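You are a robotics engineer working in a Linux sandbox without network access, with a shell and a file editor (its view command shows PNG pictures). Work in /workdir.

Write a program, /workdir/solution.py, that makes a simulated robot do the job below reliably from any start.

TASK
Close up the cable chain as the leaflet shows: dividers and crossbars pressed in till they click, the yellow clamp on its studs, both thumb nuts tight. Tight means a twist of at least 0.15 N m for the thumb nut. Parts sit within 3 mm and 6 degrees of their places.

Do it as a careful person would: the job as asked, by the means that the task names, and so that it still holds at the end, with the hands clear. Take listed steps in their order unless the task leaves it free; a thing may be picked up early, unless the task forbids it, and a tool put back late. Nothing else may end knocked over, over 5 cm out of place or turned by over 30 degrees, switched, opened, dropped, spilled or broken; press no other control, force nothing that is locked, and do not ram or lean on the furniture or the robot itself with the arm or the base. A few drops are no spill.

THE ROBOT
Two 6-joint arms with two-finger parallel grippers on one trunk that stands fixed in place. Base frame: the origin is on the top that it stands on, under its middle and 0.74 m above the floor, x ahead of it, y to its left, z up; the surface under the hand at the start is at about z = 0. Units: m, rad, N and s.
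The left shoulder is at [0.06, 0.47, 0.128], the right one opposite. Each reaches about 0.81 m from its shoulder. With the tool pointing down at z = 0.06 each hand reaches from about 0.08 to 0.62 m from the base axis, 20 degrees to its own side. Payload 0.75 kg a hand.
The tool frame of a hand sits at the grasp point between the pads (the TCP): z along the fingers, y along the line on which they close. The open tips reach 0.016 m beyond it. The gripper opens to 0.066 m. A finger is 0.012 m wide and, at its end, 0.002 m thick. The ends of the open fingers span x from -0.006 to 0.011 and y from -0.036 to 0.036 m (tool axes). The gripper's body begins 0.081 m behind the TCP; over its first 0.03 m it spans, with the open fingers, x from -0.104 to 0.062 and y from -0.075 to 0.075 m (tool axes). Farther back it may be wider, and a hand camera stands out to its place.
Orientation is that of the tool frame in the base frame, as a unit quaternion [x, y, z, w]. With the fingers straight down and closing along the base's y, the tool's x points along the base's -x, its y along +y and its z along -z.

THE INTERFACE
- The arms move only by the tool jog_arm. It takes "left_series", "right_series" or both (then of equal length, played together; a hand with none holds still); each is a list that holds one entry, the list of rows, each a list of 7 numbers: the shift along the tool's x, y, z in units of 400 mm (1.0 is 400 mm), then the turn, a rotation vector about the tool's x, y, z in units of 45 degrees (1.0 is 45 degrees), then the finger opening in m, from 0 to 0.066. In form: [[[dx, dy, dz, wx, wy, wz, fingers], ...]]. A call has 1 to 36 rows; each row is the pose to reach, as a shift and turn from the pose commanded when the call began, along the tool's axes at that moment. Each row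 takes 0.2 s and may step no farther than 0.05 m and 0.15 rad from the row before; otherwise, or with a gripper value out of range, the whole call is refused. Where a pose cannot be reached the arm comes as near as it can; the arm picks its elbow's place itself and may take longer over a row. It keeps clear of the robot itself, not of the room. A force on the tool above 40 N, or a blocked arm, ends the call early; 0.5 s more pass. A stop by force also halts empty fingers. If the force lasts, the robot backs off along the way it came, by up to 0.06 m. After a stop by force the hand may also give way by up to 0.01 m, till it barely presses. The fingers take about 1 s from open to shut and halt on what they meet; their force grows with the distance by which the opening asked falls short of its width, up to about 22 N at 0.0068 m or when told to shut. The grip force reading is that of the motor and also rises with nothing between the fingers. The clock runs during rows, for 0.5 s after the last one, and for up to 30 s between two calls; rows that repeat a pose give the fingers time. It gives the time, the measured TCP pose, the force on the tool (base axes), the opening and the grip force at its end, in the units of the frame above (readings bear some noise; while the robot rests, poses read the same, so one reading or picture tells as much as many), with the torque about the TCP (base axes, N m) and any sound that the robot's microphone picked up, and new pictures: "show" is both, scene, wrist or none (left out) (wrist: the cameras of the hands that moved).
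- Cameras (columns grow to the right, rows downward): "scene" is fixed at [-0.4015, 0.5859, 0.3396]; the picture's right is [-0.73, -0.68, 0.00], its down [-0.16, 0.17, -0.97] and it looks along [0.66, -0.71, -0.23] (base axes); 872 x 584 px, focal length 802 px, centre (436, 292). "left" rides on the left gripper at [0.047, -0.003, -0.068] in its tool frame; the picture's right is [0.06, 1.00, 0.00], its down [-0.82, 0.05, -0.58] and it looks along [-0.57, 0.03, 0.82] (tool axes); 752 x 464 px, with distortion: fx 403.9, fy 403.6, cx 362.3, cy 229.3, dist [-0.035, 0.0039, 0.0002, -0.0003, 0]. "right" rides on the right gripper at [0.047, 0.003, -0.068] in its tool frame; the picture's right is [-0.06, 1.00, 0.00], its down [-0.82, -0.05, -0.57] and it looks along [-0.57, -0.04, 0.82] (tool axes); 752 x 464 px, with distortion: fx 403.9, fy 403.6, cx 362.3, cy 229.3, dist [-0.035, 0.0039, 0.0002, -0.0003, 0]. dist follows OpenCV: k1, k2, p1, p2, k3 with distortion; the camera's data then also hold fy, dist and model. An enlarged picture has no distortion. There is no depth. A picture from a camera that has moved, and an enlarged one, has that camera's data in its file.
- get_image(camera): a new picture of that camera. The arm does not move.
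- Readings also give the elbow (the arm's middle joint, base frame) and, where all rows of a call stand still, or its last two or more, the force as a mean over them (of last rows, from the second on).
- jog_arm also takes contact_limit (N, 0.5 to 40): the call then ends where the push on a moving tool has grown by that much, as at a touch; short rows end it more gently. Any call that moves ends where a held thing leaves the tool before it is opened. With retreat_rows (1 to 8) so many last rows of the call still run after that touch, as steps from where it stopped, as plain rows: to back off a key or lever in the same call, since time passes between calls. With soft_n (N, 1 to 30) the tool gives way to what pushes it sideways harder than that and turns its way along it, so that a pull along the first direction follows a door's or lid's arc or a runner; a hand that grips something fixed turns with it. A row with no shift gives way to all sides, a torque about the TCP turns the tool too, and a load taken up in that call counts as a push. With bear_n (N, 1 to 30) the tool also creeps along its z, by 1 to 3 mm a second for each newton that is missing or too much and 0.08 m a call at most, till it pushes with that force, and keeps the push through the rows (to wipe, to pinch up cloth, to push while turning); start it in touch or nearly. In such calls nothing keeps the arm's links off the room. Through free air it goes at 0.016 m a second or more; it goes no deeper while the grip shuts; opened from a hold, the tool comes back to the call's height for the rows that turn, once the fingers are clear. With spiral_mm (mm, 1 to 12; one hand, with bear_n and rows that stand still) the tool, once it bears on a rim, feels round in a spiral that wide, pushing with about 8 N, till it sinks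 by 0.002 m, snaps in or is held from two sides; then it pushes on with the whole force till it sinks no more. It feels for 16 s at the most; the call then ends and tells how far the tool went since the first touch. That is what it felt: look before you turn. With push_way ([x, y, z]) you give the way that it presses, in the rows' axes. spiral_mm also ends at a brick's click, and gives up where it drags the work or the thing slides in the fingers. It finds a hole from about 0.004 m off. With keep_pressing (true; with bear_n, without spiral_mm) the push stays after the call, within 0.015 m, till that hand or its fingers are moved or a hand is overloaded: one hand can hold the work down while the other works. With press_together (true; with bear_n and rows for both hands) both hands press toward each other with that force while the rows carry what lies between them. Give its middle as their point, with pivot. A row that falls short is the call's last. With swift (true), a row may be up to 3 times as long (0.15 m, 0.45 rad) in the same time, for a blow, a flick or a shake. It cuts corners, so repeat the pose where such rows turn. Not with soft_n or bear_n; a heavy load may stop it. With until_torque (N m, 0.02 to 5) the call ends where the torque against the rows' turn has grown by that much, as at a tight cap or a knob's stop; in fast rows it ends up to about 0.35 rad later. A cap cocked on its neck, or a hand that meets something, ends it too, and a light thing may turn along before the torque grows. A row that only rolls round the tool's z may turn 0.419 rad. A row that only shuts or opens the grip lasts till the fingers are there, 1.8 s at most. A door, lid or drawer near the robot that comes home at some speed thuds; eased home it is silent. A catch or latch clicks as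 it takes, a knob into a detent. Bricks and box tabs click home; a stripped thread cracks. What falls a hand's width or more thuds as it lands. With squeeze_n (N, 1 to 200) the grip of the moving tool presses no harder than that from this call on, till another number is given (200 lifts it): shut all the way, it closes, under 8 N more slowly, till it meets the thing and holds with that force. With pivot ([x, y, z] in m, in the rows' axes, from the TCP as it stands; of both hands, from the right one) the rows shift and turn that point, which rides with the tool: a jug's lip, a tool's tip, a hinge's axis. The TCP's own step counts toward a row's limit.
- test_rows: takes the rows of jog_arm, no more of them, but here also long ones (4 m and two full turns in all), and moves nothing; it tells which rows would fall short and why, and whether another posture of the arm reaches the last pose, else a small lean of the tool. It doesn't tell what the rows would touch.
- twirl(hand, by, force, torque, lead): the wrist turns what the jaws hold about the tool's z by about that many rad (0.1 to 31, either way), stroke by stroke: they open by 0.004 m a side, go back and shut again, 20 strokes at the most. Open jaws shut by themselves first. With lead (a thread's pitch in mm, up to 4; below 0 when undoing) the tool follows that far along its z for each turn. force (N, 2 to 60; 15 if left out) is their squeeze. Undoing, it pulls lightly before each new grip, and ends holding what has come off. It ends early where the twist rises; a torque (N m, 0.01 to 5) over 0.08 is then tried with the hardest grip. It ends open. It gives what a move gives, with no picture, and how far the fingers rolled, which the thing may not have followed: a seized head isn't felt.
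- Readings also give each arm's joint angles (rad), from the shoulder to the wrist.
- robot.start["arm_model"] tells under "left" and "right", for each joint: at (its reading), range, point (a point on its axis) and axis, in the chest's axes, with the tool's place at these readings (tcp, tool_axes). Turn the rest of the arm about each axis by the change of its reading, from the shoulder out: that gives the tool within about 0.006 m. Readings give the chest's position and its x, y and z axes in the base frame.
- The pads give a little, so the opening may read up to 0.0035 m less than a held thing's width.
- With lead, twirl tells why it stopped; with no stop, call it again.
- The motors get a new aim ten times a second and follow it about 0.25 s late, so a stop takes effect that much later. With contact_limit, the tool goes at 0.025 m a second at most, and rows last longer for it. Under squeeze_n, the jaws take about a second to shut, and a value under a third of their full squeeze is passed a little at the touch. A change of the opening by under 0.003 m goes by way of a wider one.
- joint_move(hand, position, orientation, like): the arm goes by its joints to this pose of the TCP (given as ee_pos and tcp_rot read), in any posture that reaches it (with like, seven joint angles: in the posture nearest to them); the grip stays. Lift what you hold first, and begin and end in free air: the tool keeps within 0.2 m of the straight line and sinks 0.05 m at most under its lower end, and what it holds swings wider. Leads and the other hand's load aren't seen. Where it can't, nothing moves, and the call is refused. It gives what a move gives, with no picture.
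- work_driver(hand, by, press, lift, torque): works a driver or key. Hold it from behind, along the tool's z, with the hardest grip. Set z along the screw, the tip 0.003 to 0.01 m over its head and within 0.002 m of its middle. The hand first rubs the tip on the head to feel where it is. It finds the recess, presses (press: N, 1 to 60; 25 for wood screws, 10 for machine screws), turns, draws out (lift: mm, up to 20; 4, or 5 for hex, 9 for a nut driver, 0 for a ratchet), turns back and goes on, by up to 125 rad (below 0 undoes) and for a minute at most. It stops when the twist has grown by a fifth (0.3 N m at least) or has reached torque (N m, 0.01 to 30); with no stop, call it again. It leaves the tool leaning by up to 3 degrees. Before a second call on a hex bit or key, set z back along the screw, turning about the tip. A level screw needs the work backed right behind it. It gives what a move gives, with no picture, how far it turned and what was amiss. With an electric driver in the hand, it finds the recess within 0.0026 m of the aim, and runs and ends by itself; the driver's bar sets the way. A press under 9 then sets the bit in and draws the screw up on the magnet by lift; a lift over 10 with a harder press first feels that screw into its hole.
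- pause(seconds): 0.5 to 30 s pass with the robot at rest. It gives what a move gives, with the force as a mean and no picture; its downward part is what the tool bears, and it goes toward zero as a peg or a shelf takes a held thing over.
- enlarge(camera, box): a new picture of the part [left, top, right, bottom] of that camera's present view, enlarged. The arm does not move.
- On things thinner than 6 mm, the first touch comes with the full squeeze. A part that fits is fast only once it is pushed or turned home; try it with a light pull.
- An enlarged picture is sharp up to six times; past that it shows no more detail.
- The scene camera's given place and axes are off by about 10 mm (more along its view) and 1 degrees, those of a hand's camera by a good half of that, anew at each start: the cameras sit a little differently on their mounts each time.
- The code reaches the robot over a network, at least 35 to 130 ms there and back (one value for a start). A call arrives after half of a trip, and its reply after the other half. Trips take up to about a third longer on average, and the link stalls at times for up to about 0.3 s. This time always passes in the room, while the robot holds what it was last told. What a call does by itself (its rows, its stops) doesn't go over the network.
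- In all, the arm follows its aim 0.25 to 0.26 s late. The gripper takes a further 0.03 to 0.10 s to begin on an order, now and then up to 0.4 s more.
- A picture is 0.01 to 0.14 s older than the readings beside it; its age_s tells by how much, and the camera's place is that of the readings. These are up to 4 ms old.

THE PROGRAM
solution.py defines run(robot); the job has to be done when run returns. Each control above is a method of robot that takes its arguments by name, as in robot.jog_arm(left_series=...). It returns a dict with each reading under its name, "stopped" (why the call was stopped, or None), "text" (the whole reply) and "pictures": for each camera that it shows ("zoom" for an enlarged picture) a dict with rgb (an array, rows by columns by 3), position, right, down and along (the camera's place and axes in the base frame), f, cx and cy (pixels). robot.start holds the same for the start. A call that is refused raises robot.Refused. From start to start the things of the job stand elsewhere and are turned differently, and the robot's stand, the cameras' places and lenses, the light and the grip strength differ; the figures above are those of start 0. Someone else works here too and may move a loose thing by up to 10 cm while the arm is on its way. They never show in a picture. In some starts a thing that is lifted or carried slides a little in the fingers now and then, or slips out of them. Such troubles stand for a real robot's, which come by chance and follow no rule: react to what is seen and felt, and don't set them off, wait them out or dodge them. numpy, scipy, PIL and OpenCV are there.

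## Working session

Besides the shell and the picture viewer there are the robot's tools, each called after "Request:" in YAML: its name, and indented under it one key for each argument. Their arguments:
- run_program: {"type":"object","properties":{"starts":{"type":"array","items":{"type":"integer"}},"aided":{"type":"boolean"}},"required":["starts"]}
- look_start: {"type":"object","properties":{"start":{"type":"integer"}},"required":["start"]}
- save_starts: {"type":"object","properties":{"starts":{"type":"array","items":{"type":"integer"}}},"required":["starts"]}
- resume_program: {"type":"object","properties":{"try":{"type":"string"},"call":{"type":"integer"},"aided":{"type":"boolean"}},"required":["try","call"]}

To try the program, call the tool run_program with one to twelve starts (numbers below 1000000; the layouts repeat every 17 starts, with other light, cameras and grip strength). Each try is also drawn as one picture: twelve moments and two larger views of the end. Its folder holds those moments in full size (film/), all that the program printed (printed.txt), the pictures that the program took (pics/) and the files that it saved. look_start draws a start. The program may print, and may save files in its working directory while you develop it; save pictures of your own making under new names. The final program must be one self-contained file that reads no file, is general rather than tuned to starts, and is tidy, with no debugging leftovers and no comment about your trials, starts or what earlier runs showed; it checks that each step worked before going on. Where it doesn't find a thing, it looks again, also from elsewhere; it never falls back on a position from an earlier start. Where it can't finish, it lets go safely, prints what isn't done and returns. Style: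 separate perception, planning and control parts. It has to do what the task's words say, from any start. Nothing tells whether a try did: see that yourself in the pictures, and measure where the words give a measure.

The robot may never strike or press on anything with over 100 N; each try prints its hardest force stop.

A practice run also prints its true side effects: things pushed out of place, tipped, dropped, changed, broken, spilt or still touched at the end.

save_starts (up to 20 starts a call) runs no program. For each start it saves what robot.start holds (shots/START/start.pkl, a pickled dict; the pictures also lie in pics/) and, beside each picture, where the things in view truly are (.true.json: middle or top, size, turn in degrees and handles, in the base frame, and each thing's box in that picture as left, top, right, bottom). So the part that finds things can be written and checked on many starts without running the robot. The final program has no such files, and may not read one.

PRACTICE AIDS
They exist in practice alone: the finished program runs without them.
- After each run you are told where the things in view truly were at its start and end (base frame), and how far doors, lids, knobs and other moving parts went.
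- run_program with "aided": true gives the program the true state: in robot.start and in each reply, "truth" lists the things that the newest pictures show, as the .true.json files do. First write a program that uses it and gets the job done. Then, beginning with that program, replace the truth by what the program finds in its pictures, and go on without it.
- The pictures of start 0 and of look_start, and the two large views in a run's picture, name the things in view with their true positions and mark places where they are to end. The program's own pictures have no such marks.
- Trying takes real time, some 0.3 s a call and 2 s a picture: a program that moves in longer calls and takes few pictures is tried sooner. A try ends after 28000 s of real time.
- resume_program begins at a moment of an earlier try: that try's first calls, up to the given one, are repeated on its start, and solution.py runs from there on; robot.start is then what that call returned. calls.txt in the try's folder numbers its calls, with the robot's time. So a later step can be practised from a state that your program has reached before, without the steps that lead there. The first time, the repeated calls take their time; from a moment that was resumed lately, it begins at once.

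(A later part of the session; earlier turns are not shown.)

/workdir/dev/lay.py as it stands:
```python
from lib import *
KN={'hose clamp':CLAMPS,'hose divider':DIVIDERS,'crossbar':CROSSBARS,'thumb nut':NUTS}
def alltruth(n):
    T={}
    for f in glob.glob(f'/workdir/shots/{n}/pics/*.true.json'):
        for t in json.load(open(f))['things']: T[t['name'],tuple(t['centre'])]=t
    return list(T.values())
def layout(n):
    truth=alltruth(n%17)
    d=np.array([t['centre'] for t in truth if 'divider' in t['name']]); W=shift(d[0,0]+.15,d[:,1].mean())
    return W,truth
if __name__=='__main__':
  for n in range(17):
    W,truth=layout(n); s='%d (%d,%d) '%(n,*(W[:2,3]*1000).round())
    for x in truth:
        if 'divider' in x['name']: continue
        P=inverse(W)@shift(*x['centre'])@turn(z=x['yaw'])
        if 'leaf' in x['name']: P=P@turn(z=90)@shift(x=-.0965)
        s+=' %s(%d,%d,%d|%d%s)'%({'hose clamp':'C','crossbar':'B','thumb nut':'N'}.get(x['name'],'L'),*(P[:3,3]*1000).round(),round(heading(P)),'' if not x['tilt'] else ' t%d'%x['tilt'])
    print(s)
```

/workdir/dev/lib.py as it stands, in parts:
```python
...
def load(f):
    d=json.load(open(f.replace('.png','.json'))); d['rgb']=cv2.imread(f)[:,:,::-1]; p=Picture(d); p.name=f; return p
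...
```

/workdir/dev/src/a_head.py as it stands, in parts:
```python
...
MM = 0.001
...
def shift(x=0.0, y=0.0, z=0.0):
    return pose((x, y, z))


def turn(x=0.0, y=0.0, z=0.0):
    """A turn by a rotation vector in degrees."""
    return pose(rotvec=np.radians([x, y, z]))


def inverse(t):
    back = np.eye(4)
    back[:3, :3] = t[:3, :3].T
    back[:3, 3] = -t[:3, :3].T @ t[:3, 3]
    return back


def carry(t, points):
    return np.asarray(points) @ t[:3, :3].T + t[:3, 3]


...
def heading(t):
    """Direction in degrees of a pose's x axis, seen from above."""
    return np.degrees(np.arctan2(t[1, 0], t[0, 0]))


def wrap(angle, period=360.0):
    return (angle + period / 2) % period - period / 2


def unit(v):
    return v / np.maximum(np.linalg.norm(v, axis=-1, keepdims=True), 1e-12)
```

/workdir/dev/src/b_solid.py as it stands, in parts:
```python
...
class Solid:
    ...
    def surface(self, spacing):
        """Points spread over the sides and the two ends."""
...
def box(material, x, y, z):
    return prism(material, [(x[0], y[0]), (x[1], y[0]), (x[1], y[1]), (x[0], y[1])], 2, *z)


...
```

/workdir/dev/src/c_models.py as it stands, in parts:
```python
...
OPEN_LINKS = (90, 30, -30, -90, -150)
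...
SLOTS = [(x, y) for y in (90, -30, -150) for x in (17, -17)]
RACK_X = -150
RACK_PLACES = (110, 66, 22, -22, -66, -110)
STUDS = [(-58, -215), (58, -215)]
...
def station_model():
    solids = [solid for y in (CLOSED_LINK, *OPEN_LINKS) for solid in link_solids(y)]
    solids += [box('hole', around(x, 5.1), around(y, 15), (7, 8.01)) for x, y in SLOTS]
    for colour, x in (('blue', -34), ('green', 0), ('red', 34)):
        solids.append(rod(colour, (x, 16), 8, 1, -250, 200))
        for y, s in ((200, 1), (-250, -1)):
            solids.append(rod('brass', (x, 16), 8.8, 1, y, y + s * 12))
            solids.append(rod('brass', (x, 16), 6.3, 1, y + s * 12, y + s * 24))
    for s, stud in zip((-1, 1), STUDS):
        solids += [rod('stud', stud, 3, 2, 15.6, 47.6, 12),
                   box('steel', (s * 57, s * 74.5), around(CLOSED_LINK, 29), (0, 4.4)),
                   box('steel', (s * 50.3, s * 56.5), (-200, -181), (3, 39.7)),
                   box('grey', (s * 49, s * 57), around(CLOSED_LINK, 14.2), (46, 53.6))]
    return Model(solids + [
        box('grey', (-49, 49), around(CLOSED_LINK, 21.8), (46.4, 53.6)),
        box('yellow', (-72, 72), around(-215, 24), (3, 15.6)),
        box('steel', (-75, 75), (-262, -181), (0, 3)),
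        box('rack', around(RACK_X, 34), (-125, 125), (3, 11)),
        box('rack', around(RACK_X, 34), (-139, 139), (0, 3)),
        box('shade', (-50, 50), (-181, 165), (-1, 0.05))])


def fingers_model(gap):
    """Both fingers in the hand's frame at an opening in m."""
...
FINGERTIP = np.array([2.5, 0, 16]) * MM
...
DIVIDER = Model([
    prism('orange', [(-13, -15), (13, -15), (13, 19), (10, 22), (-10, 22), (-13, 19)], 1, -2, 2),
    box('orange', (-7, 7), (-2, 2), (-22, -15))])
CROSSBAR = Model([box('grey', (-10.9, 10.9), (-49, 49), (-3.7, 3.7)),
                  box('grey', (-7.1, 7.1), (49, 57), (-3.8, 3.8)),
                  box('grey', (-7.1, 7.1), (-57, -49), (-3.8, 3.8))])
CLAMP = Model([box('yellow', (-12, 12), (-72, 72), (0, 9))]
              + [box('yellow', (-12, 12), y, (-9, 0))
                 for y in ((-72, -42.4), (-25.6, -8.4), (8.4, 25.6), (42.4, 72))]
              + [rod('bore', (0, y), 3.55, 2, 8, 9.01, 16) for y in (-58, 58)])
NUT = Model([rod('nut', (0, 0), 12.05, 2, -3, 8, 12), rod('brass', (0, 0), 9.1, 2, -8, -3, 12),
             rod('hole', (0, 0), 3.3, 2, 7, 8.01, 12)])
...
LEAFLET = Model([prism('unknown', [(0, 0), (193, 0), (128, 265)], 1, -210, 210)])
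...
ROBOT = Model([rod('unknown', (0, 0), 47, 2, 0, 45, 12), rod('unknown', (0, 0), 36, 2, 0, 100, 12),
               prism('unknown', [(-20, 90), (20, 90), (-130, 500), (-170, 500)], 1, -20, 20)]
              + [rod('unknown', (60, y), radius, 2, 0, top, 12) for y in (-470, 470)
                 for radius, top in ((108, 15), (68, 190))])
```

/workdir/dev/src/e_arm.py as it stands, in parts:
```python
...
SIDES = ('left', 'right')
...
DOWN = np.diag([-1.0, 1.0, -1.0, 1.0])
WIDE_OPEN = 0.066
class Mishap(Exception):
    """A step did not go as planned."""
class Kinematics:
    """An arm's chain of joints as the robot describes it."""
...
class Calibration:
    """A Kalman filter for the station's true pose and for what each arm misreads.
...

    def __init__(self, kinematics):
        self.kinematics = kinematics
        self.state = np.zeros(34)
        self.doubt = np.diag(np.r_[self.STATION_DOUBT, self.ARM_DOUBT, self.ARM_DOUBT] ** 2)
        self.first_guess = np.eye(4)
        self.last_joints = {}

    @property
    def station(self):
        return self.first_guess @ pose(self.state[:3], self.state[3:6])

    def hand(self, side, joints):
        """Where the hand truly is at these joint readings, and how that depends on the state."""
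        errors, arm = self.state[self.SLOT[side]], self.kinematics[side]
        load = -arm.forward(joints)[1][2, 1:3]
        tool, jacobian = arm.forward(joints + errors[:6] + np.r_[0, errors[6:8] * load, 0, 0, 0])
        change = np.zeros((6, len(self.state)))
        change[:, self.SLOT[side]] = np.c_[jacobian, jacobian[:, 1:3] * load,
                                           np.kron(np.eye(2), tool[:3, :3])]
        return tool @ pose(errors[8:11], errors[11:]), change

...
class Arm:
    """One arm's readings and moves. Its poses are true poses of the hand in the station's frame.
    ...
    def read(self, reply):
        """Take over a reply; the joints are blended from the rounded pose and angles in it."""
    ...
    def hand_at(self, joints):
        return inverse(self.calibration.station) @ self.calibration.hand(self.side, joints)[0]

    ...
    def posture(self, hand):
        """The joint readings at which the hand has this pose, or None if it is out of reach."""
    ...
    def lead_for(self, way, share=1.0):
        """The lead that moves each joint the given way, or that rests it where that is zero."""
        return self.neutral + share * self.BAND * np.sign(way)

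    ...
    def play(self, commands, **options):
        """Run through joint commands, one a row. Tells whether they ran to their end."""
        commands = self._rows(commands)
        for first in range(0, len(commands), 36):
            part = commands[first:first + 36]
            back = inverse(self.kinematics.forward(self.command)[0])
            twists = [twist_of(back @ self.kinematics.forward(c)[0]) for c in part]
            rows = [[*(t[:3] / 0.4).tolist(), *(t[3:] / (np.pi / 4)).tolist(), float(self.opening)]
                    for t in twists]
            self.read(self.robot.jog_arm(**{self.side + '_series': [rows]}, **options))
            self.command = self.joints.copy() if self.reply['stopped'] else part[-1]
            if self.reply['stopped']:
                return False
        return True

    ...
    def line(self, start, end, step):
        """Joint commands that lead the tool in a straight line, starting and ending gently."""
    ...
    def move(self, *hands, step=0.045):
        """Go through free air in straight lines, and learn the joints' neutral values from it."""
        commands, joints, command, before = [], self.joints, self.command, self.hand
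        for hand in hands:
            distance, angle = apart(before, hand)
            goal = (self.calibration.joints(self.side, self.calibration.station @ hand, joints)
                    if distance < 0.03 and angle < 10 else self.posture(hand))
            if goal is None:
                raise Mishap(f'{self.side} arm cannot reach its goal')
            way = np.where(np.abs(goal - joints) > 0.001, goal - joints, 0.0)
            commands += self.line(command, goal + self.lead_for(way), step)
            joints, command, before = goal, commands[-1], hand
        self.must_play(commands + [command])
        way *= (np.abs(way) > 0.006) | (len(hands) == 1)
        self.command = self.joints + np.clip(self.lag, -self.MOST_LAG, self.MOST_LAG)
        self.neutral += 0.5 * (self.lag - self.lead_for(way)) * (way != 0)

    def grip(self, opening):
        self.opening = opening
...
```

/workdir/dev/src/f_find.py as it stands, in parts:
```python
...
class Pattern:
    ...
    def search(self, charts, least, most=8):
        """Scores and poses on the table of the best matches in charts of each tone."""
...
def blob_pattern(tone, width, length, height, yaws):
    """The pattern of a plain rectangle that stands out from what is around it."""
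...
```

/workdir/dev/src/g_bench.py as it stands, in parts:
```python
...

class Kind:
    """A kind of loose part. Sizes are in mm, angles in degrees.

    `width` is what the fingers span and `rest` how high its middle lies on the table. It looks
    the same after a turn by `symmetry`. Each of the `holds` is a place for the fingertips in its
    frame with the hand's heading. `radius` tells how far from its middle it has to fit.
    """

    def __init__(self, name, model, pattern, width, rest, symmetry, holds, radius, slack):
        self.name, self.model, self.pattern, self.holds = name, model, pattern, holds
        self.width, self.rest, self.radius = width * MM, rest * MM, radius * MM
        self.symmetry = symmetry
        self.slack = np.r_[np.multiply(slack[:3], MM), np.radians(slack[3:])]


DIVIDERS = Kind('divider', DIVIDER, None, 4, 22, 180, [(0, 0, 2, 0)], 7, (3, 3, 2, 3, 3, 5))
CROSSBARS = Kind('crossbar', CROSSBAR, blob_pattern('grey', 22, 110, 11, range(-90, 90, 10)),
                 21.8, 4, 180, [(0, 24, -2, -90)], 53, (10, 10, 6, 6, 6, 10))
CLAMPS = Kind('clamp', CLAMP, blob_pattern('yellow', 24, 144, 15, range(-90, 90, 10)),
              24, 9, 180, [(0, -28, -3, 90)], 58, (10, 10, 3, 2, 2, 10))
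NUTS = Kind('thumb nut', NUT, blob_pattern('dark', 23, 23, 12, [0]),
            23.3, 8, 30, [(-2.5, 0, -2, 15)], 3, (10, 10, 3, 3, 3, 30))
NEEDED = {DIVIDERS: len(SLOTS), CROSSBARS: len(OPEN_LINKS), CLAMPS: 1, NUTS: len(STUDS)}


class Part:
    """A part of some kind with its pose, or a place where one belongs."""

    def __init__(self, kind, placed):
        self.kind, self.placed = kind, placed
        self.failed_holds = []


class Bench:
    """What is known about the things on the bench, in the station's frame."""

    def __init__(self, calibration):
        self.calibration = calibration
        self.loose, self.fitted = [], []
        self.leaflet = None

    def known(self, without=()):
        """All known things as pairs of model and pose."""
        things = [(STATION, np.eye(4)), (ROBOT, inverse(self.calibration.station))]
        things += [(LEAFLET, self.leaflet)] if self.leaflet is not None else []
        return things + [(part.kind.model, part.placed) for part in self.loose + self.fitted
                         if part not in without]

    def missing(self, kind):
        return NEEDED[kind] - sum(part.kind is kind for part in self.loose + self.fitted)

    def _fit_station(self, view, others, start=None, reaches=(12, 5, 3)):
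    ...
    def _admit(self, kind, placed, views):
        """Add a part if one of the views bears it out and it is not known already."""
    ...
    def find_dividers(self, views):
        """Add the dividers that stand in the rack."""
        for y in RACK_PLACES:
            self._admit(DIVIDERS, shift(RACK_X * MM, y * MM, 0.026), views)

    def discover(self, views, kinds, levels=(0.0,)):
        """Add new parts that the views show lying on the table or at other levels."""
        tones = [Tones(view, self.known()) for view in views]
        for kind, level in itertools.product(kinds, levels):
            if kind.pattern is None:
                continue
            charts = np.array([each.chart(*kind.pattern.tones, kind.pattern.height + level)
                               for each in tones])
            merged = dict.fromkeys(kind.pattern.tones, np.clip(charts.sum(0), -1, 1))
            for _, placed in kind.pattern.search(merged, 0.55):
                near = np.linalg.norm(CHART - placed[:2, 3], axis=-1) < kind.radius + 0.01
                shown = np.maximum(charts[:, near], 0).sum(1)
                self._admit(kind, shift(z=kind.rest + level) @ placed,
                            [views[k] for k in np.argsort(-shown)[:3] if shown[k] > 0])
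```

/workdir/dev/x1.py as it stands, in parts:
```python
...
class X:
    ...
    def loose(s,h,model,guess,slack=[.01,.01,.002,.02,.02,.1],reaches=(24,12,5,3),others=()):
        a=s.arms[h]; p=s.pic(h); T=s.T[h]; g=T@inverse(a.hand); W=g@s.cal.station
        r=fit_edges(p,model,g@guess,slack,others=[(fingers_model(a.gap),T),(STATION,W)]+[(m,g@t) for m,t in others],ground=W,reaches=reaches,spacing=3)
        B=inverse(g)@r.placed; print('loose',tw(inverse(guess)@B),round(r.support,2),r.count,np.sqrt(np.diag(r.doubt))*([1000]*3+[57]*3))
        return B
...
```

```bash
cd /workdir/dev; python3 - <<'EOF'
import re
p='src/g_bench.py'; s=open(p).read()
old=s[s.index('class Kind:'):s.index('class Part:')]
new='''class Kind:
    """A kind of loose part. Sizes are given in mm, angles in degrees.

    `width` is what the fingers span and `rest` how high its middle lies on the table. It looks
    the same after a turn by `symmetry`. Each of the `holds` is a place for the fingertips in its
    frame with the hand's heading, the best one first. Lowered onto its seat, it first touches
    at the height `touch`, has gone in at `engaged`, and has to fit `radius` from its middle.
    `slack` tells how far from where it was last seen it is looked for.
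    """

    def __init__(self, name, model, pattern, width, rest, symmetry, holds, touch, engaged, radius,
                 slack):
        self.name, self.model, self.pattern = name, model, pattern
        self.symmetry, self.holds = symmetry, holds
        self.width, self.rest, self.radius = width * MM, rest * MM, radius * MM
        self.touch, self.engaged = touch * MM, engaged * MM
        self.slack = np.r_[np.multiply(slack[:3], MM), np.radians(slack[3:])]


DIVIDERS = Kind('divider', DIVIDER, None, width=4, rest=22, symmetry=180, holds=[(0, 0, 2, 0)],
                touch=7, engaged=4, radius=7, slack=(3, 3, 2, 3, 3, 5))
CROSSBARS = Kind('crossbar', CROSSBAR, blob_pattern('grey', 22, 110, 11, range(-90, 90, 10)),
                 width=21.8, rest=4, symmetry=180, holds=[(0, y, -2, -90) for y in (24, 6, 36)],
                 touch=7.8, engaged=3, radius=53, slack=(10, 10, 6, 6, 6, 10))
CLAMPS = Kind('clamp', CLAMP, blob_pattern('yellow', 24, 144, 15, range(-90, 90, 10)),
              width=24, rest=9, symmetry=180, holds=[(0, y, -3, 90) for y in (-28, -8, -44)],
              touch=32, engaged=28.5, radius=58, slack=(10, 10, 3, 2, 2, 10))
NUTS = Kind('thumb nut', NUT, blob_pattern('dark', 23, 23, 12, [0]),
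            width=23.3, rest=8, symmetry=15, holds=[(-2.5, 0, z, 15) for z in (-2, 2)],
            touch=14, engaged=10.5, radius=3, slack=(10, 10, 3, 3, 3, 30))

# Where the parts belong, in the order of the leaflet's steps.
SEATS = {
    DIVIDERS: [shift(x * MM, y * MM, 0.023) @ turn(z=90) for x, y in SLOTS],
    CROSSBARS: [shift(0, y * MM, 0.050) @ turn(z=90) for y in OPEN_LINKS],
    CLAMPS: [shift(0, STUDS[0][1] * MM, 0.025) @ turn(z=90)],
    NUTS: [shift(x * MM, y * MM, 0.042) for x, y in STUDS],
}
RACK_SEATS = [shift(RACK_X * MM, y * MM, 0.026) for y in RACK_PLACES]


'''
s=s.replace(old,new)
s=s.replace('''    """A part of some kind with its pose, or a place where one belongs."""
''','''    """A part with its pose, and the hand's poses at which it could not be taken."""
''')
s=s.replace('''        return NEEDED[kind] - sum(part.kind is kind for part in self.loose + self.fitted)
''','''        return len(SEATS[kind]) - sum(part.kind is kind for part in self.loose + self.fitted)

    def within_reach(self, point):
        point = carry(self.calibration.station, point)
        return any(np.linalg.norm(point - arm.points[1]) < 0.7
                   for arm in self.calibration.kinematics.values())
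''')
s=s.replace('''        for y in RACK_PLACES:
            self._admit(DIVIDERS, shift(RACK_X * MM, y * MM, 0.026), views)
''','''        for placed in RACK_SEATS:
            self._admit(DIVIDERS, placed, views)
''')
s=s.replace('''            for _, placed in kind.pattern.search(merged, 0.55):
                near''','''            for _, placed in kind.pattern.search(merged, 0.55):
                if not self.within_reach(placed[:3, 3]):
                    continue
                near''')
open(p,'w').write(s)

p='src/e_arm.py'; s=open(p).read()
s=s.replace('''            self.read(self.robot.jog_arm(**{self.side + '_series': [rows]}, **options))
''','''            try:
                self.read(self.robot.jog_arm(**{self.side + '_series': [rows]}, **options))
            except self.robot.Refused as refusal:
                raise Mishap(f'{self.side} arm refused a move: {refusal}') from refusal
''')
s=s.replace('''    @property
    def shoulder(self):''','''    @property
    def fingertips(self):
        return carry(self.hand, FINGERTIP)

    @property
    def shoulder(self):''')
s=s.replace('''        self.neutral += 0.5 * (self.lag - self.lead_for(way)) * (way != 0)

    def grip''','''        if apart(self.hand, hands[-1])[0] > 0.02:
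            raise Mishap(f'{self.side} arm fell short of its goal')
        self.neutral += 0.5 * (self.lag - self.lead_for(way)) * (way != 0)

    def grip''')
open(p,'w').write(s)
EOF
cat > src/h_plan.py <<'EOF'


# ======================================================================================
# Planning: grips, routes and viewpoints
# ======================================================================================

NEVER = np.inf
LEAN_COSTS = {0: 0.0, -10: 0.6, 10: 0.7, -20: 1.6, 20: 1.9}
MARGIN_COSTS = {6 * MM: 0.0, 3 * MM: 1.0, 1 * MM: 2.5}
RELAY_COST = 2.5
RELEASE_MARGIN = 4.3 * MM
TRAVEL_HEIGHT = 0.095
LANE_X = -0.08
NUT_STEP = np.pi / 6

# Points on the gripper's body and camera, with some room to spare.
BODY = np.vstack([box('unknown', (-108, 66), (-78, 78), (-200, -79)).surface(20 * MM),
                  box('unknown', (25, 75), (-25, 25), (-80, -55)).surface(12 * MM)])


@functools.cache
def hull(opening):
    """Points on the outside of the hand at an opening in m."""
    side = opening / 2 / MM + 32
    fingers = np.vstack([s.surface(3 * MM) for s in fingers_model(opening).solids[::2]])
    return np.vstack([fingers, box('unknown', (-28, 22), (-side, side), (-80, -41)).surface(12 * MM),
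                      BODY])


def downward(x, y, z, yaw, lean=0.0):
    """The hand with its fingertips at a point, leaning about the line on which they close."""
    return shift(x, y, z) @ turn(z=yaw) @ DOWN @ turn(y=lean) @ shift(*-FINGERTIP)


def grips_of(kind):
    """The poses that a part may have in the hand, with their costs, the cheapest first."""
    grips = [(0.9 * rank + cost, inverse(downward(x * MM, y * MM, z * MM, yaw, lean)))
             for rank, (x, y, z, yaw) in enumerate(kind.holds) for lean, cost in LEAN_COSTS.items()]
    return sorted(grips, key=lambda grip: grip[0])


def turns_of(kind):
    return [turn(z=angle) for angle in range(0, 360, kind.symmetry)]


def cheapest(options, otherwise=None):
    """The option whose first entry is the least."""
    return min(options, key=lambda option: option[0], default=otherwise)


def clearance(points, things, enough):
    return min((model.distance(carry(inverse(placed), points), enough) for model, placed in things),
               default=enough)


class Transfer:
    """How an arm is to take a part and where it is to put it.

    `grip` is the part's pose in the hand once it is `turned` into a pose that looks the same.
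    """

    def __init__(self, cost, arm, part, grip, turned, margin, goal):
        self.cost, self.arm, self.part, self.grip = cost, arm, part, grip
        self.turned, self.margin, self.goal = turned, margin, goal
        self.final = True

    @property
    def grasp(self):
        return self.part.placed @ self.turned @ inverse(self.grip)


class Planner:
    """Chooses arms, grips and ways by what they cost in reach and in room for the hand."""

    def __init__(self, bench, arms):
        self.bench, self.arms = bench, arms

    @staticmethod
    def strain(arm, hand):
        """What it costs an arm to work at a pose and just above it."""
        cost = 0.0
        for height in (0.025, 0.0):
            joints = arm.posture(shift(z=height) @ hand)
            if joints is None or joints[2] < 0.25:
                return NEVER
            cost = max(cost, 10 * max(0.0, 0.6 - joints[2]) + 5 * max(0.0, abs(joints[5]) - 2.6))
        return cost

    def crowding(self, hand, opening, without=(), wanted=4 * MM):
        """What it costs that the hand comes close to other things."""
        room = clearance(carry(hand, hull(opening)), self.bench.known(without), wanted)
        return NEVER if room < -1.5 * MM else 3 * (1 - room / wanted) ** 2

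    def _taking(self, arm, grip, part, bound):
        """The cost, turn and finger margin of the best way to take a part with a grip."""
        best = bound, None, None
        for turned in turns_of(part.kind):
            hand = part.placed @ turned @ inverse(grip)
            cost = self.strain(arm, hand) + 0.1 * apart(hand, arm.hand)[1] / 180
            cost += 1.5 * sum(distance < 8 * MM and angle < 8
                              for distance, angle in (apart(hand, h) for h in part.failed_holds))
            for margin, narrowness in MARGIN_COSTS.items():
                if cost + narrowness < best[0]:
                    crowding = self.crowding(hand, part.kind.width + 2 * margin, [part])
                    best = cheapest([best, (cost + narrowness + crowding, turned, margin)])
        return best

    def _putting(self, arm, grip, kind, place, parts, height):
        """The cost and pose of the best way to bring a part to a place with a grip.

        The camera should face the middle of the station, as that is what it steers by.
        """
        best = NEVER, None
        for turned in turns_of(kind):
            hand = shift(z=height) @ place @ turned @ inverse(grip)
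            cost = self.strain(arm, hand) + 0.15 - 0.15 * unit(hand[:2, 3]) @ hand[:2, 0]
            if cost < best[0]:
                cost += self.crowding(hand, kind.width + 2 * RELEASE_MARGIN, parts, 2 * MM)
                best = cheapest([best, (cost, place @ turned)])
        return best

    def transfer(self, parts, place, arms, height=0.0, bound=NEVER):
        """The best way for one arm to bring one of the parts to a place, or None.

        The part is let go of at `height` above that place.
        """
        best, kind = None, parts[0].kind
        for (grip_cost, grip), arm in itertools.product(grips_of(kind), arms):
            if grip_cost >= bound:
                break
            put_cost, goal = self._putting(arm, grip, kind, place, parts, height)
            for part in parts:
                cost = grip_cost + put_cost + apart(part.placed, place)[0]
                if cost < bound:
                    take_cost, turned, margin = self._taking(arm, grip, part, bound - cost)
                    if turned is not None:
                        bound = cost + take_cost
                        best = Transfer(bound, arm, part, grip, turned, margin, goal)
        return best

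    def spots(self, kind, without=()):
        """Free places on the rack where a part can be left, those best for both arms first."""
        places = RACK_SEATS if kind is DIVIDERS else [
            shift(RACK_X * MM, y * MM, RACK_TOP * MM + kind.rest) for y in range(-88, 89, 44)]
        outline = np.vstack([solid.surface(5 * MM) for solid in kind.model.solids])
        others = [(part.kind.model, part.placed) for part in self.bench.loose if part not in without]
        return sorted((place for place in places
                       if clearance(carry(place, outline), others, 0.03) > 0.025),
                      key=lambda place: abs((self.bench.calibration.station @ place)[1, 3]))

    def set_aside(self, parts, arms):
        """The best way to put one of the parts on the rack, or None."""
        for spot in self.spots(parts[0].kind):
            plan = self.transfer(parts, spot, arms)
            if plan:
                plan.final = False
                return plan
        return None

    def delivery(self, parts, seat):
        """The next transfer on the way to a seat: straight there, or to the rack first."""
        kind = parts[0].kind
        height = kind.engaged if kind in (CLAMPS, NUTS) else 0.0
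        best = self.transfer(parts, seat, self.arms, height)
        for spot in self.spots(kind)[:2]:
            bound = (best.cost if best else NEVER) - RELAY_COST
            onward = bound > 0 and self.transfer([Part(kind, spot)], seat, self.arms, height, bound)
            first = onward and self.transfer(parts, spot, self.arms, 0.0, bound - onward.cost)
            if first:
                best, first.final = first, False
                best.cost += onward.cost + RELAY_COST
        return best

    def touching(self, point, yaws, arms, without):
        """The arm and pose with which shut fingertips best come down on a point, or None."""
        options = [(cost + self.strain(arm, hand), arm, hand) for lean, cost in LEAN_COSTS.items()
                   for hand in (downward(*point, yaw, lean) for yaw in yaws) for arm in arms]
        cost, arm, hand = cheapest(
            [(cost + 0.3 * apart(hand, arm.hand)[1] / 180 + self.crowding(hand, 0.0, without), arm, hand)
             for cost, arm, hand in options if cost < NEVER], (NEVER, None, None))
        return (arm, hand) if cost < NEVER else None

    def strokes(self, point):
        """For turning a nut with the fingertips at a point: the arm, its pose at the beginning
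        of a stroke, and the longest stroke that keeps the hand clear of the leaflet."""
        options = []
        for arm in self.arms:
            hands = [shift(*point) @ turn(z=yaw) @ DOWN @ shift(z=-FINGERTIP[2])
                     for yaw in range(0, 360, 15)]
            postures = [(joints, hand) for hand in hands if (joints := arm.posture(hand)) is not None]
            postures.sort(key=lambda pair: pair[0][5])
            for free, run in itertools.groupby(postures, lambda pair: pair[0][2] > 0.25 and clearance(
                    carry(pair[1], BODY), self.bench.known(), 0.01) > 2 * MM):
                run = list(run)
                stroke = NUT_STEP * min((len(run) - 1) // 2, 9)
                if free and stroke > 0:
                    spare = (len(run) - 1 - round(2 * stroke / NUT_STEP)) // 2
                    options.append((1 / stroke + max(0.0, 0.6 - run[0][0][2]), arm, run[spare][1], stroke))
        if not options:
            raise Mishap('no arm can turn the nut')
        return cheapest(options)[1:]

    def lookout(self, point, preferred_yaw):
        """An arm and a pose from which its camera looks down on a point, or None."""
        options = []
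        for arm, yaw, (lean, cost) in itertools.product(self.arms, range(0, 360, 45),
                                                        ((20, 0.0), (0, 0.5), (-20, 1.5))):
            hand = downward(0, 0, 0, yaw, lean)
            hand = shift(*(point - carry(hand, (-0.035, 0, 0.15)))) @ hand
            cost += self.strain(arm, hand) + abs(wrap(yaw - preferred_yaw)) / 90
            if cost < NEVER and carry(hand, FINGERTIP)[2] > TRAVEL_HEIGHT:
                options.append((cost + self.crowding(hand, WIDE_OPEN, wanted=0.02), arm, hand))
        cost, arm, hand = cheapest(options, (NEVER, None, None))
        return (arm, hand) if cost < NEVER else None

    @staticmethod
    def drawn_in(arm, hand):
        """The pose itself or, if that is too far, the next one toward the shoulder."""
        inward = unit((arm.shoulder - hand[:3, 3]) * (1, 1, 0))
        for pull in np.arange(0, 0.25, 0.01):
            joints = arm.posture(shift(*inward * pull) @ hand)
            if joints is not None and joints[2] > 0.25:
                return shift(*inward * pull) @ hand
        raise Mishap(f'{arm.side} arm finds no way')

    def route(self, arm, goal):
        """Poses that lead up, over everything on the bench and down to a goal.

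        Where the straight way passes the leaflet or the robot too closely, it takes a lane
        between the two.
        """
        ends = [self.drawn_in(arm, shift(z=max(0.0, TRAVEL_HEIGHT - carry(hand, FINGERTIP)[2])) @ hand)
                for hand in (arm.hand, goal)]
        tall = [(model, placed) for model, placed in self.bench.known() if model in (ROBOT, LEAFLET)]
        wanted = min(clearance(carry(hand, BODY), tall, 0.017) for hand in ends) - 2 * MM
        options = []
        for by_lane in ((), (0,), (1,), (0, 1)):
            try:
                way = [ends[0], *(self.drawn_in(arm, shift(LANE_X - ends[k][0, 3]) @ ends[k])
                                  for k in by_lane), ends[1]]
            except Mishap:
                continue
            postures = [arm.posture(hand) for hand in way]
            room = min(clearance(carry(arm.hand_at(joints), BODY), tall, 0.02)
                       for a, b in zip(postures, postures[1:]) for joints in arm.line(a, b, 0.03))
            options.append((-room, way))
            if room >= wanted:
                break
        way = [arm.hand, *cheapest(options)[1]]
        return [hand for before, hand in zip(way, way[1:])
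                if not np.allclose(hand, before, atol=MM) and not np.allclose(hand, goal, atol=MM)] + [goal]
EOF
sed -i 's/^RACK_X = -150$/RACK_X = -150\nRACK_TOP = 11/; s/around(RACK_X, 34), (-125, 125), (3, 11))/around(RACK_X, 34), (-125, 125), (3, RACK_TOP))/' src/c_models.py
cat > t18.py <<'EOF'
from lay import *
class FR: pass
def setup(n):
    W,truth=layout(n); st=pickle.load(open(f'/workdir/shots/{n%17}/start.pkl','rb')); R=FR(); R.start=st
    cal=Calibration({h:Kinematics(st['arm_model'][h],st['chest position']) for h in SIDES}); cal.first_guess=W
    arms=[Arm(R,h,cal) for h in SIDES]; B=Bench(cal)
    for x in truth:
        P=inverse(W)@shift(*x['centre'])@turn(z=x['yaw'])
        if 'leaf' in x['name']: B.leaflet=P@turn(z=90)@shift(x=-.0965); B.leaflet[2,3]=0
        else: B.loose.append(Part(KN[x['name']],P))
    return B,arms,Planner(B,arms)
def lean(H): return round(np.degrees(np.arcsin(H[2,0])))
if __name__=='__main__':
  for n in map(int,sys.argv[1:]):
    B,arms,P=setup(n); s='%d '%n; t=time.time()
    for kind,seats in SEATS.items():
        s+='\n   '+kind.name[:4]
        for seat in seats:
            for _ in range(3):
                parts=[p for p in B.loose if p.kind is kind]
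                plan=P.delivery(parts,seat) if parts else None
                if not plan: s+=' NONE'; break
                H=plan.goal@inverse(plan.grip)
                s+=' %s%s[%.1f l%d m%d %d>%d]'%(plan.arm.side[0],'' if plan.final else '~',plan.cost,lean(H),round(plan.margin*1000),heading(plan.grasp@DOWN),heading(H@DOWN))
                plan.part.placed=plan.goal
                if plan.final: B.loose.remove(plan.part); B.fitted.append(plan.part); break
            if kind is NUTS:
                a,h,st=P.strokes(seat[:3,3]+[0,0,.002]); s+=' (%s %d %d)'%(a.side[0],heading(h@DOWN),np.degrees(st))
    print(s,'t %.1f'%(time.time()-t))
EOF
(python3 t18.py 0 1 2 3 4 5 6 7 8 > /tmp/a.txt 2>&1 &  python3 t18.py 9 10 11 12 13 14 15 16 > /tmp/b.txt 2>&1; wait); cat /tmp/a.txt /tmp/b.txt
```

```text
0 
   divi l[0.2 l0 m6 0>-90] l[0.1 l0 m6 0>-90] r[0.2 l0 m6 0>89] r[0.2 l0 m6 0>89] r[0.2 l0 m6 0>89] r[0.2 l0 m6 0>89]
   cros l[0.4 l0 m6 88>0] l[0.4 l0 m6 -88>0] l[1.6 l-10 m6 -55>0] l~[4.0 l0 m6 -88>-89] r[1.1 l0 m6 90>180] l~[4.1 l0 m6 89>-89] r[1.2 l0 m6 90>0]
   clam r[0.4 l0 m6 -36>179]
   thum r[0.4 l0 m6 161>74] (r 180 270) NONE (r 165 270) t 66.7
1 
   divi l[0.2 l0 m6 0>-90] l[0.1 l0 m6 0>-90] r[0.2 l0 m6 0>89] r[0.2 l0 m6 0>89] r[0.2 l0 m6 0>89] r[0.2 l0 m6 0>89]
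   cros l[0.4 l0 m6 63>0] l[0.4 l0 m6 88>0] l[0.5 l0 m6 -88>0] l[2.2 l-20 m6 90>0] l~[5.1 l0 m6 -75>-89] r[1.1 l0 m6 90>0]
   clam r[0.4 l0 m6 8>179]
   thum r[0.1 l0 m6 -6>74] (r 180 270) r[0.1 l0 m6 5>104] (r -165 119) t 8.9
2 
   divi l[0.2 l0 m6 0>-90] l[0.1 l0 m6 0>-90] r[0.2 l0 m6 0>89] r[0.2 l0 m6 0>89] r[0.2 l0 m6 0>89] r[0.2 l0 m6 0>89]
   cros l[0.4 l0 m6 89>0] l[0.4 l0 m6 -88>0] l[0.5 l0 m6 -64>0] l~[4.1 l0 m6 -89>-89] r[1.1 l0 m6 90>180] l~[4.2 l0 m6 -88>-89] r[1.2 l0 m6 90>0]
   clam r[0.4 l0 m6 -38>179]
   thum r[0.1 l0 m6 6>74] (r -165 270) r[0.1 l0 m6 -4>104] (r 180 270) t 10.4
3 
   divi l[0.2 l0 m6 0>-90] l[0.1 l0 m6 0>-90] r[0.8 l-10 m6 0>89] r[0.2 l0 m6 0>89] r[0.2 l0 m6 0>89] r[0.2 l0 m6 0>89]
   cros l[0.4 l0 m6 -80>0] l[0.4 l0 m6 89>0] l[1.1 l-10 m6 -88>0] l~[4.1 l0 m6 54>-89] r[1.1 l0 m6 90>180] l~[4.2 l0 m6 -89>-89] r[1.1 l0 m6 90>0]
   clam r[0.3 l0 m6 33>179]
   thum r[0.2 l0 m6 -3>74] (r 180 270) NONE (r -165 119) t 9.5
4 
   divi l[0.2 l0 m6 0>-90] l[0.1 l0 m6 0>-90] r[0.2 l0 m6 0>89] r[0.2 l0 m6 0>89] r[0.2 l0 m6 0>89] r[0.2 l0 m6 0>89]
   cros l[0.4 l0 m6 89>0] l[0.4 l0 m6 88>0] l[0.5 l0 m6 80>0] l[2.2 l-20 m6 90>0] l~[6.3 l10 m6 -79>-89] r[1.1 l0 m6 90>0]
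   clam NONE
   thum r[0.1 l0 m6 -3>74] (r 180 270) r[0.3 l0 m6 0>104] (r 180 270) t 19.3
5 
   divi l[0.2 l0 m6 0>-90] l[0.1 l0 m6 0>-90] r[0.2 l0 m6 0>89] r[0.2 l0 m6 0>89] r[0.2 l0 m6 0>89] r[0.2 l0 m6 0>89]
   cros l[0.4 l0 m6 -88>0] l[0.4 l0 m6 -62>0] l[3.4 l-20 m6 -87>0] l~[4.0 l0 m6 90>-89] r[1.1 l0 m6 90>180] l~[4.1 l0 m6 -88>-89] r[1.2 l0 m6 90>0]
   clam r[0.3 l0 m6 26>179]
   thum r[0.3 l0 m6 -1>74] (r 180 270) r[0.4 l0 m6 -4>104] (r -165 119) t 10.0
6 
   divi l[0.2 l0 m6 0>-90] l[0.1 l0 m6 0>-90] r[0.8 l-10 m6 0>89] r[0.2 l0 m6 0>89] r[0.2 l0 m6 0>89] r[0.2 l0 m6 0>89]
   cros l[0.4 l0 m6 88>0] l[0.4 l0 m6 -88>0] l[1.0 l0 m6 -87>0] l~[4.7 l0 m6 -56>-89] r[1.1 l0 m6 90>180] l~[6.5 l10 m6 73>-89] r[1.1 l0 m6 90>0]
   clam r[0.4 l0 m6 -85>179]
   thum r[0.1 l0 m6 4>74] (r 180 270) r[0.5 l0 m6 165>104] (r -165 119) t 10.4
7 
   divi l[0.2 l0 m6 0>-90] l[0.1 l0 m6 0>-90] r[0.2 l0 m6 0>89] r[0.2 l0 m6 0>89] r[0.2 l0 m6 0>89] r[0.2 l0 m6 0>89]
   cros l[0.4 l0 m6 88>0] l[0.4 l0 m6 68>0] l[1.7 l-10 m6 -88>0] l~[4.1 l0 m6 -83>-89] r[1.1 l0 m6 90>180] l~[4.2 l0 m6 82>-89] r[1.2 l0 m6 90>0]
   clam r[1.3 l0 m6 81>179]
   thum r[0.1 l0 m6 -6>74] (r 180 270) r[0.1 l0 m6 0>104] (r 165 270) t 8.3
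8 
   divi l[0.2 l0 m6 0>-90] l[0.1 l0 m6 0>-90] l[0.2 l0 m6 0>89] l[0.2 l0 m6 0>89] r[0.2 l0 m6 0>89] l[0.9 l10 m6 0>89]
   cros l[0.4 l0 m6 -88>0] l[0.4 l0 m6 -66>0] l[0.5 l0 m6 80>0] l[0.6 l0 m6 -68>180] l[1.2 l-10 m6 -89>0]
   clam r[0.4 l0 m6 -28>179]
   thum r[0.2 l0 m6 0>74] (r -165 270) l~[3.3 l0 m6 -178>29] r[0.2 l0 m6 0>104] (r 180 270) t 16.2
9 
   divi l[0.2 l0 m6 0>-90] l[0.1 l0 m6 0>-90] l[0.2 l0 m6 0>89] l[0.2 l0 m6 0>89] r[0.2 l0 m6 0>89] r[2.0 l-20 m6 0>89]
   cros l[0.4 l0 m6 77>0] l[0.4 l0 m6 86>0] l[0.5 l0 m6 -74>0] l[1.2 l-10 m6 -88>0] l~[4.2 l0 m6 -88>-89] r[1.1 l0 m6 90>0]
   clam r[0.4 l0 m6 73>179]
   thum r[0.1 l0 m6 19>74] (r 180 270) r[0.2 l0 m6 0>104] (r -165 119) t 7.2
10 
   divi l[0.2 l0 m6 0>-90] l[0.1 l0 m6 0>-90] r[0.2 l0 m6 0>89] r[0.2 l0 m6 0>89] r[0.2 l0 m6 0>89] r[0.2 l0 m6 0>89]
   cros l[0.4 l0 m6 86>0] l[0.4 l0 m6 -88>0] l~[3.9 l0 m6 -89>-89] r[1.1 l0 m6 90>0] l~[4.0 l0 m6 -101>-89] r[1.2 l0 m6 90>180] l~[5.4 l-10 m6 -93>-89] r[1.2 l0 m6 90>0]
   clam r[0.3 l0 m6 105>179]
   thum r[0.1 l0 m6 3>74] (r 180 270) r[1.5 l-10 m6 -173>105] (r 165 270) t 19.5
11 
   divi l[0.2 l0 m6 0>-90] l[0.1 l0 m6 0>-90] r[0.2 l0 m6 0>89] r[0.2 l0 m6 0>89] r[0.2 l0 m6 0>89] r[0.2 l0 m6 0>89]
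   cros l[0.4 l0 m6 89>0] l[0.4 l0 m6 -88>0] l[3.4 l-20 m6 90>0] l~[4.0 l0 m6 53>-89] r[1.1 l0 m6 90>180] l~[4.2 l0 m6 -82>-89] r[1.2 l0 m6 90>0]
   clam r[0.4 l0 m6 68>179]
   thum r[0.1 l0 m6 7>74] (r 180 270) r[0.2 l0 m6 -3>104] (r 165 270) t 13.2
12 
   divi l[0.2 l0 m6 0>-90] l[0.1 l0 m6 0>-90] r[0.2 l0 m6 0>89] r[0.2 l0 m6 0>89] r[0.2 l0 m6 0>89] r[0.2 l0 m6 0>89]
   cros l[0.4 l0 m6 89>0] l[0.4 l0 m6 -89>0] l[0.5 l0 m6 79>0] l[1.2 l-10 m6 -88>0] l~[6.4 l10 m6 -91>-89] r[1.1 l0 m6 90>0]
   clam r[0.4 l0 m6 -51>179]
   thum r[0.3 l0 m6 0>74] (r -165 270) r[2.5 l-20 m6 158>90] (r -149 119) t 22.9
13 
   divi l[0.2 l0 m6 0>-90] l[0.1 l0 m6 0>-90] r[0.2 l0 m6 0>89] r[0.2 l0 m6 0>89] r[0.2 l0 m6 0>89] r[0.2 l0 m6 0>89]
   cros l[0.4 l0 m6 -68>0] l[0.4 l0 m6 89>0] l[0.5 l0 m6 -89>0] l[2.1 l-20 m6 -93>0] l~[4.2 l0 m6 -89>-89] r[1.1 l0 m6 90>0]
   clam r[0.3 l0 m6 38>179]
   thum r[0.1 l0 m6 0>74] (r 180 270) r[0.8 l0 m6 -44>104] (r 180 270) t 10.1
14 
   divi l[0.8 l0 m6 0>89] l[0.1 l0 m6 0>-90] r[0.2 l0 m6 0>89] r[0.2 l0 m6 0>89] r[0.2 l0 m6 0>89] r[0.2 l0 m6 0>89]
   cros l[0.4 l0 m6 -75>0] l[2.0 l-20 m6 -62>0] l~[3.9 l0 m6 -89>-89] r[1.1 l0 m6 90>0] l~[4.0 l0 m6 -88>-89] r[1.2 l0 m6 90>180] l~[4.1 l0 m6 89>-89] r[1.2 l0 m6 90>0]
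   clam r[0.5 l0 m6 94>0]
   thum r[0.2 l0 m6 0>74] (r 165 270) r[0.3 l0 m6 0>104] (r 165 270) t 14.2
15 
   divi l[0.2 l0 m6 0>-90] l[0.1 l0 m6 0>-90] r[0.8 l-10 m6 0>89] l[0.2 l0 m6 0>89] r[0.2 l0 m6 0>89] r[0.2 l0 m6 0>89]
   cros l[0.4 l0 m6 -79>0] l[0.4 l0 m6 -88>0] l[1.0 l0 m6 89>0] l~[4.1 l0 m6 -89>-89] r[1.1 l0 m6 90>180] l~[5.2 l0 m6 78>-89] r[1.1 l0 m6 90>0]
   clam r[0.3 l0 m6 14>179]
   thum r[0.2 l0 m6 5>74] (r 180 270) r[0.2 l0 m6 -3>104] (r -165 119) t 11.7
16 
   divi l[0.2 l0 m6 0>-90] l[0.1 l0 m6 0>-90] l[0.2 l0 m6 0>89] r[0.2 l0 m6 0>89] r[0.2 l0 m6 0>89] r[0.2 l0 m6 0>89]
   cros l[0.4 l0 m6 77>0] l[0.4 l0 m6 89>0] l[0.5 l0 m6 -88>0] l[1.8 l0 m6 -65>180] l[6.9 l20 m6 -89>180]
   clam r[0.4 l0 m6 -70>179]
   thum r[0.2 l0 m6 -6>74] (r -165 270) r[0.2 l0 m6 -170>104] (r 180 270) t 14.0
```

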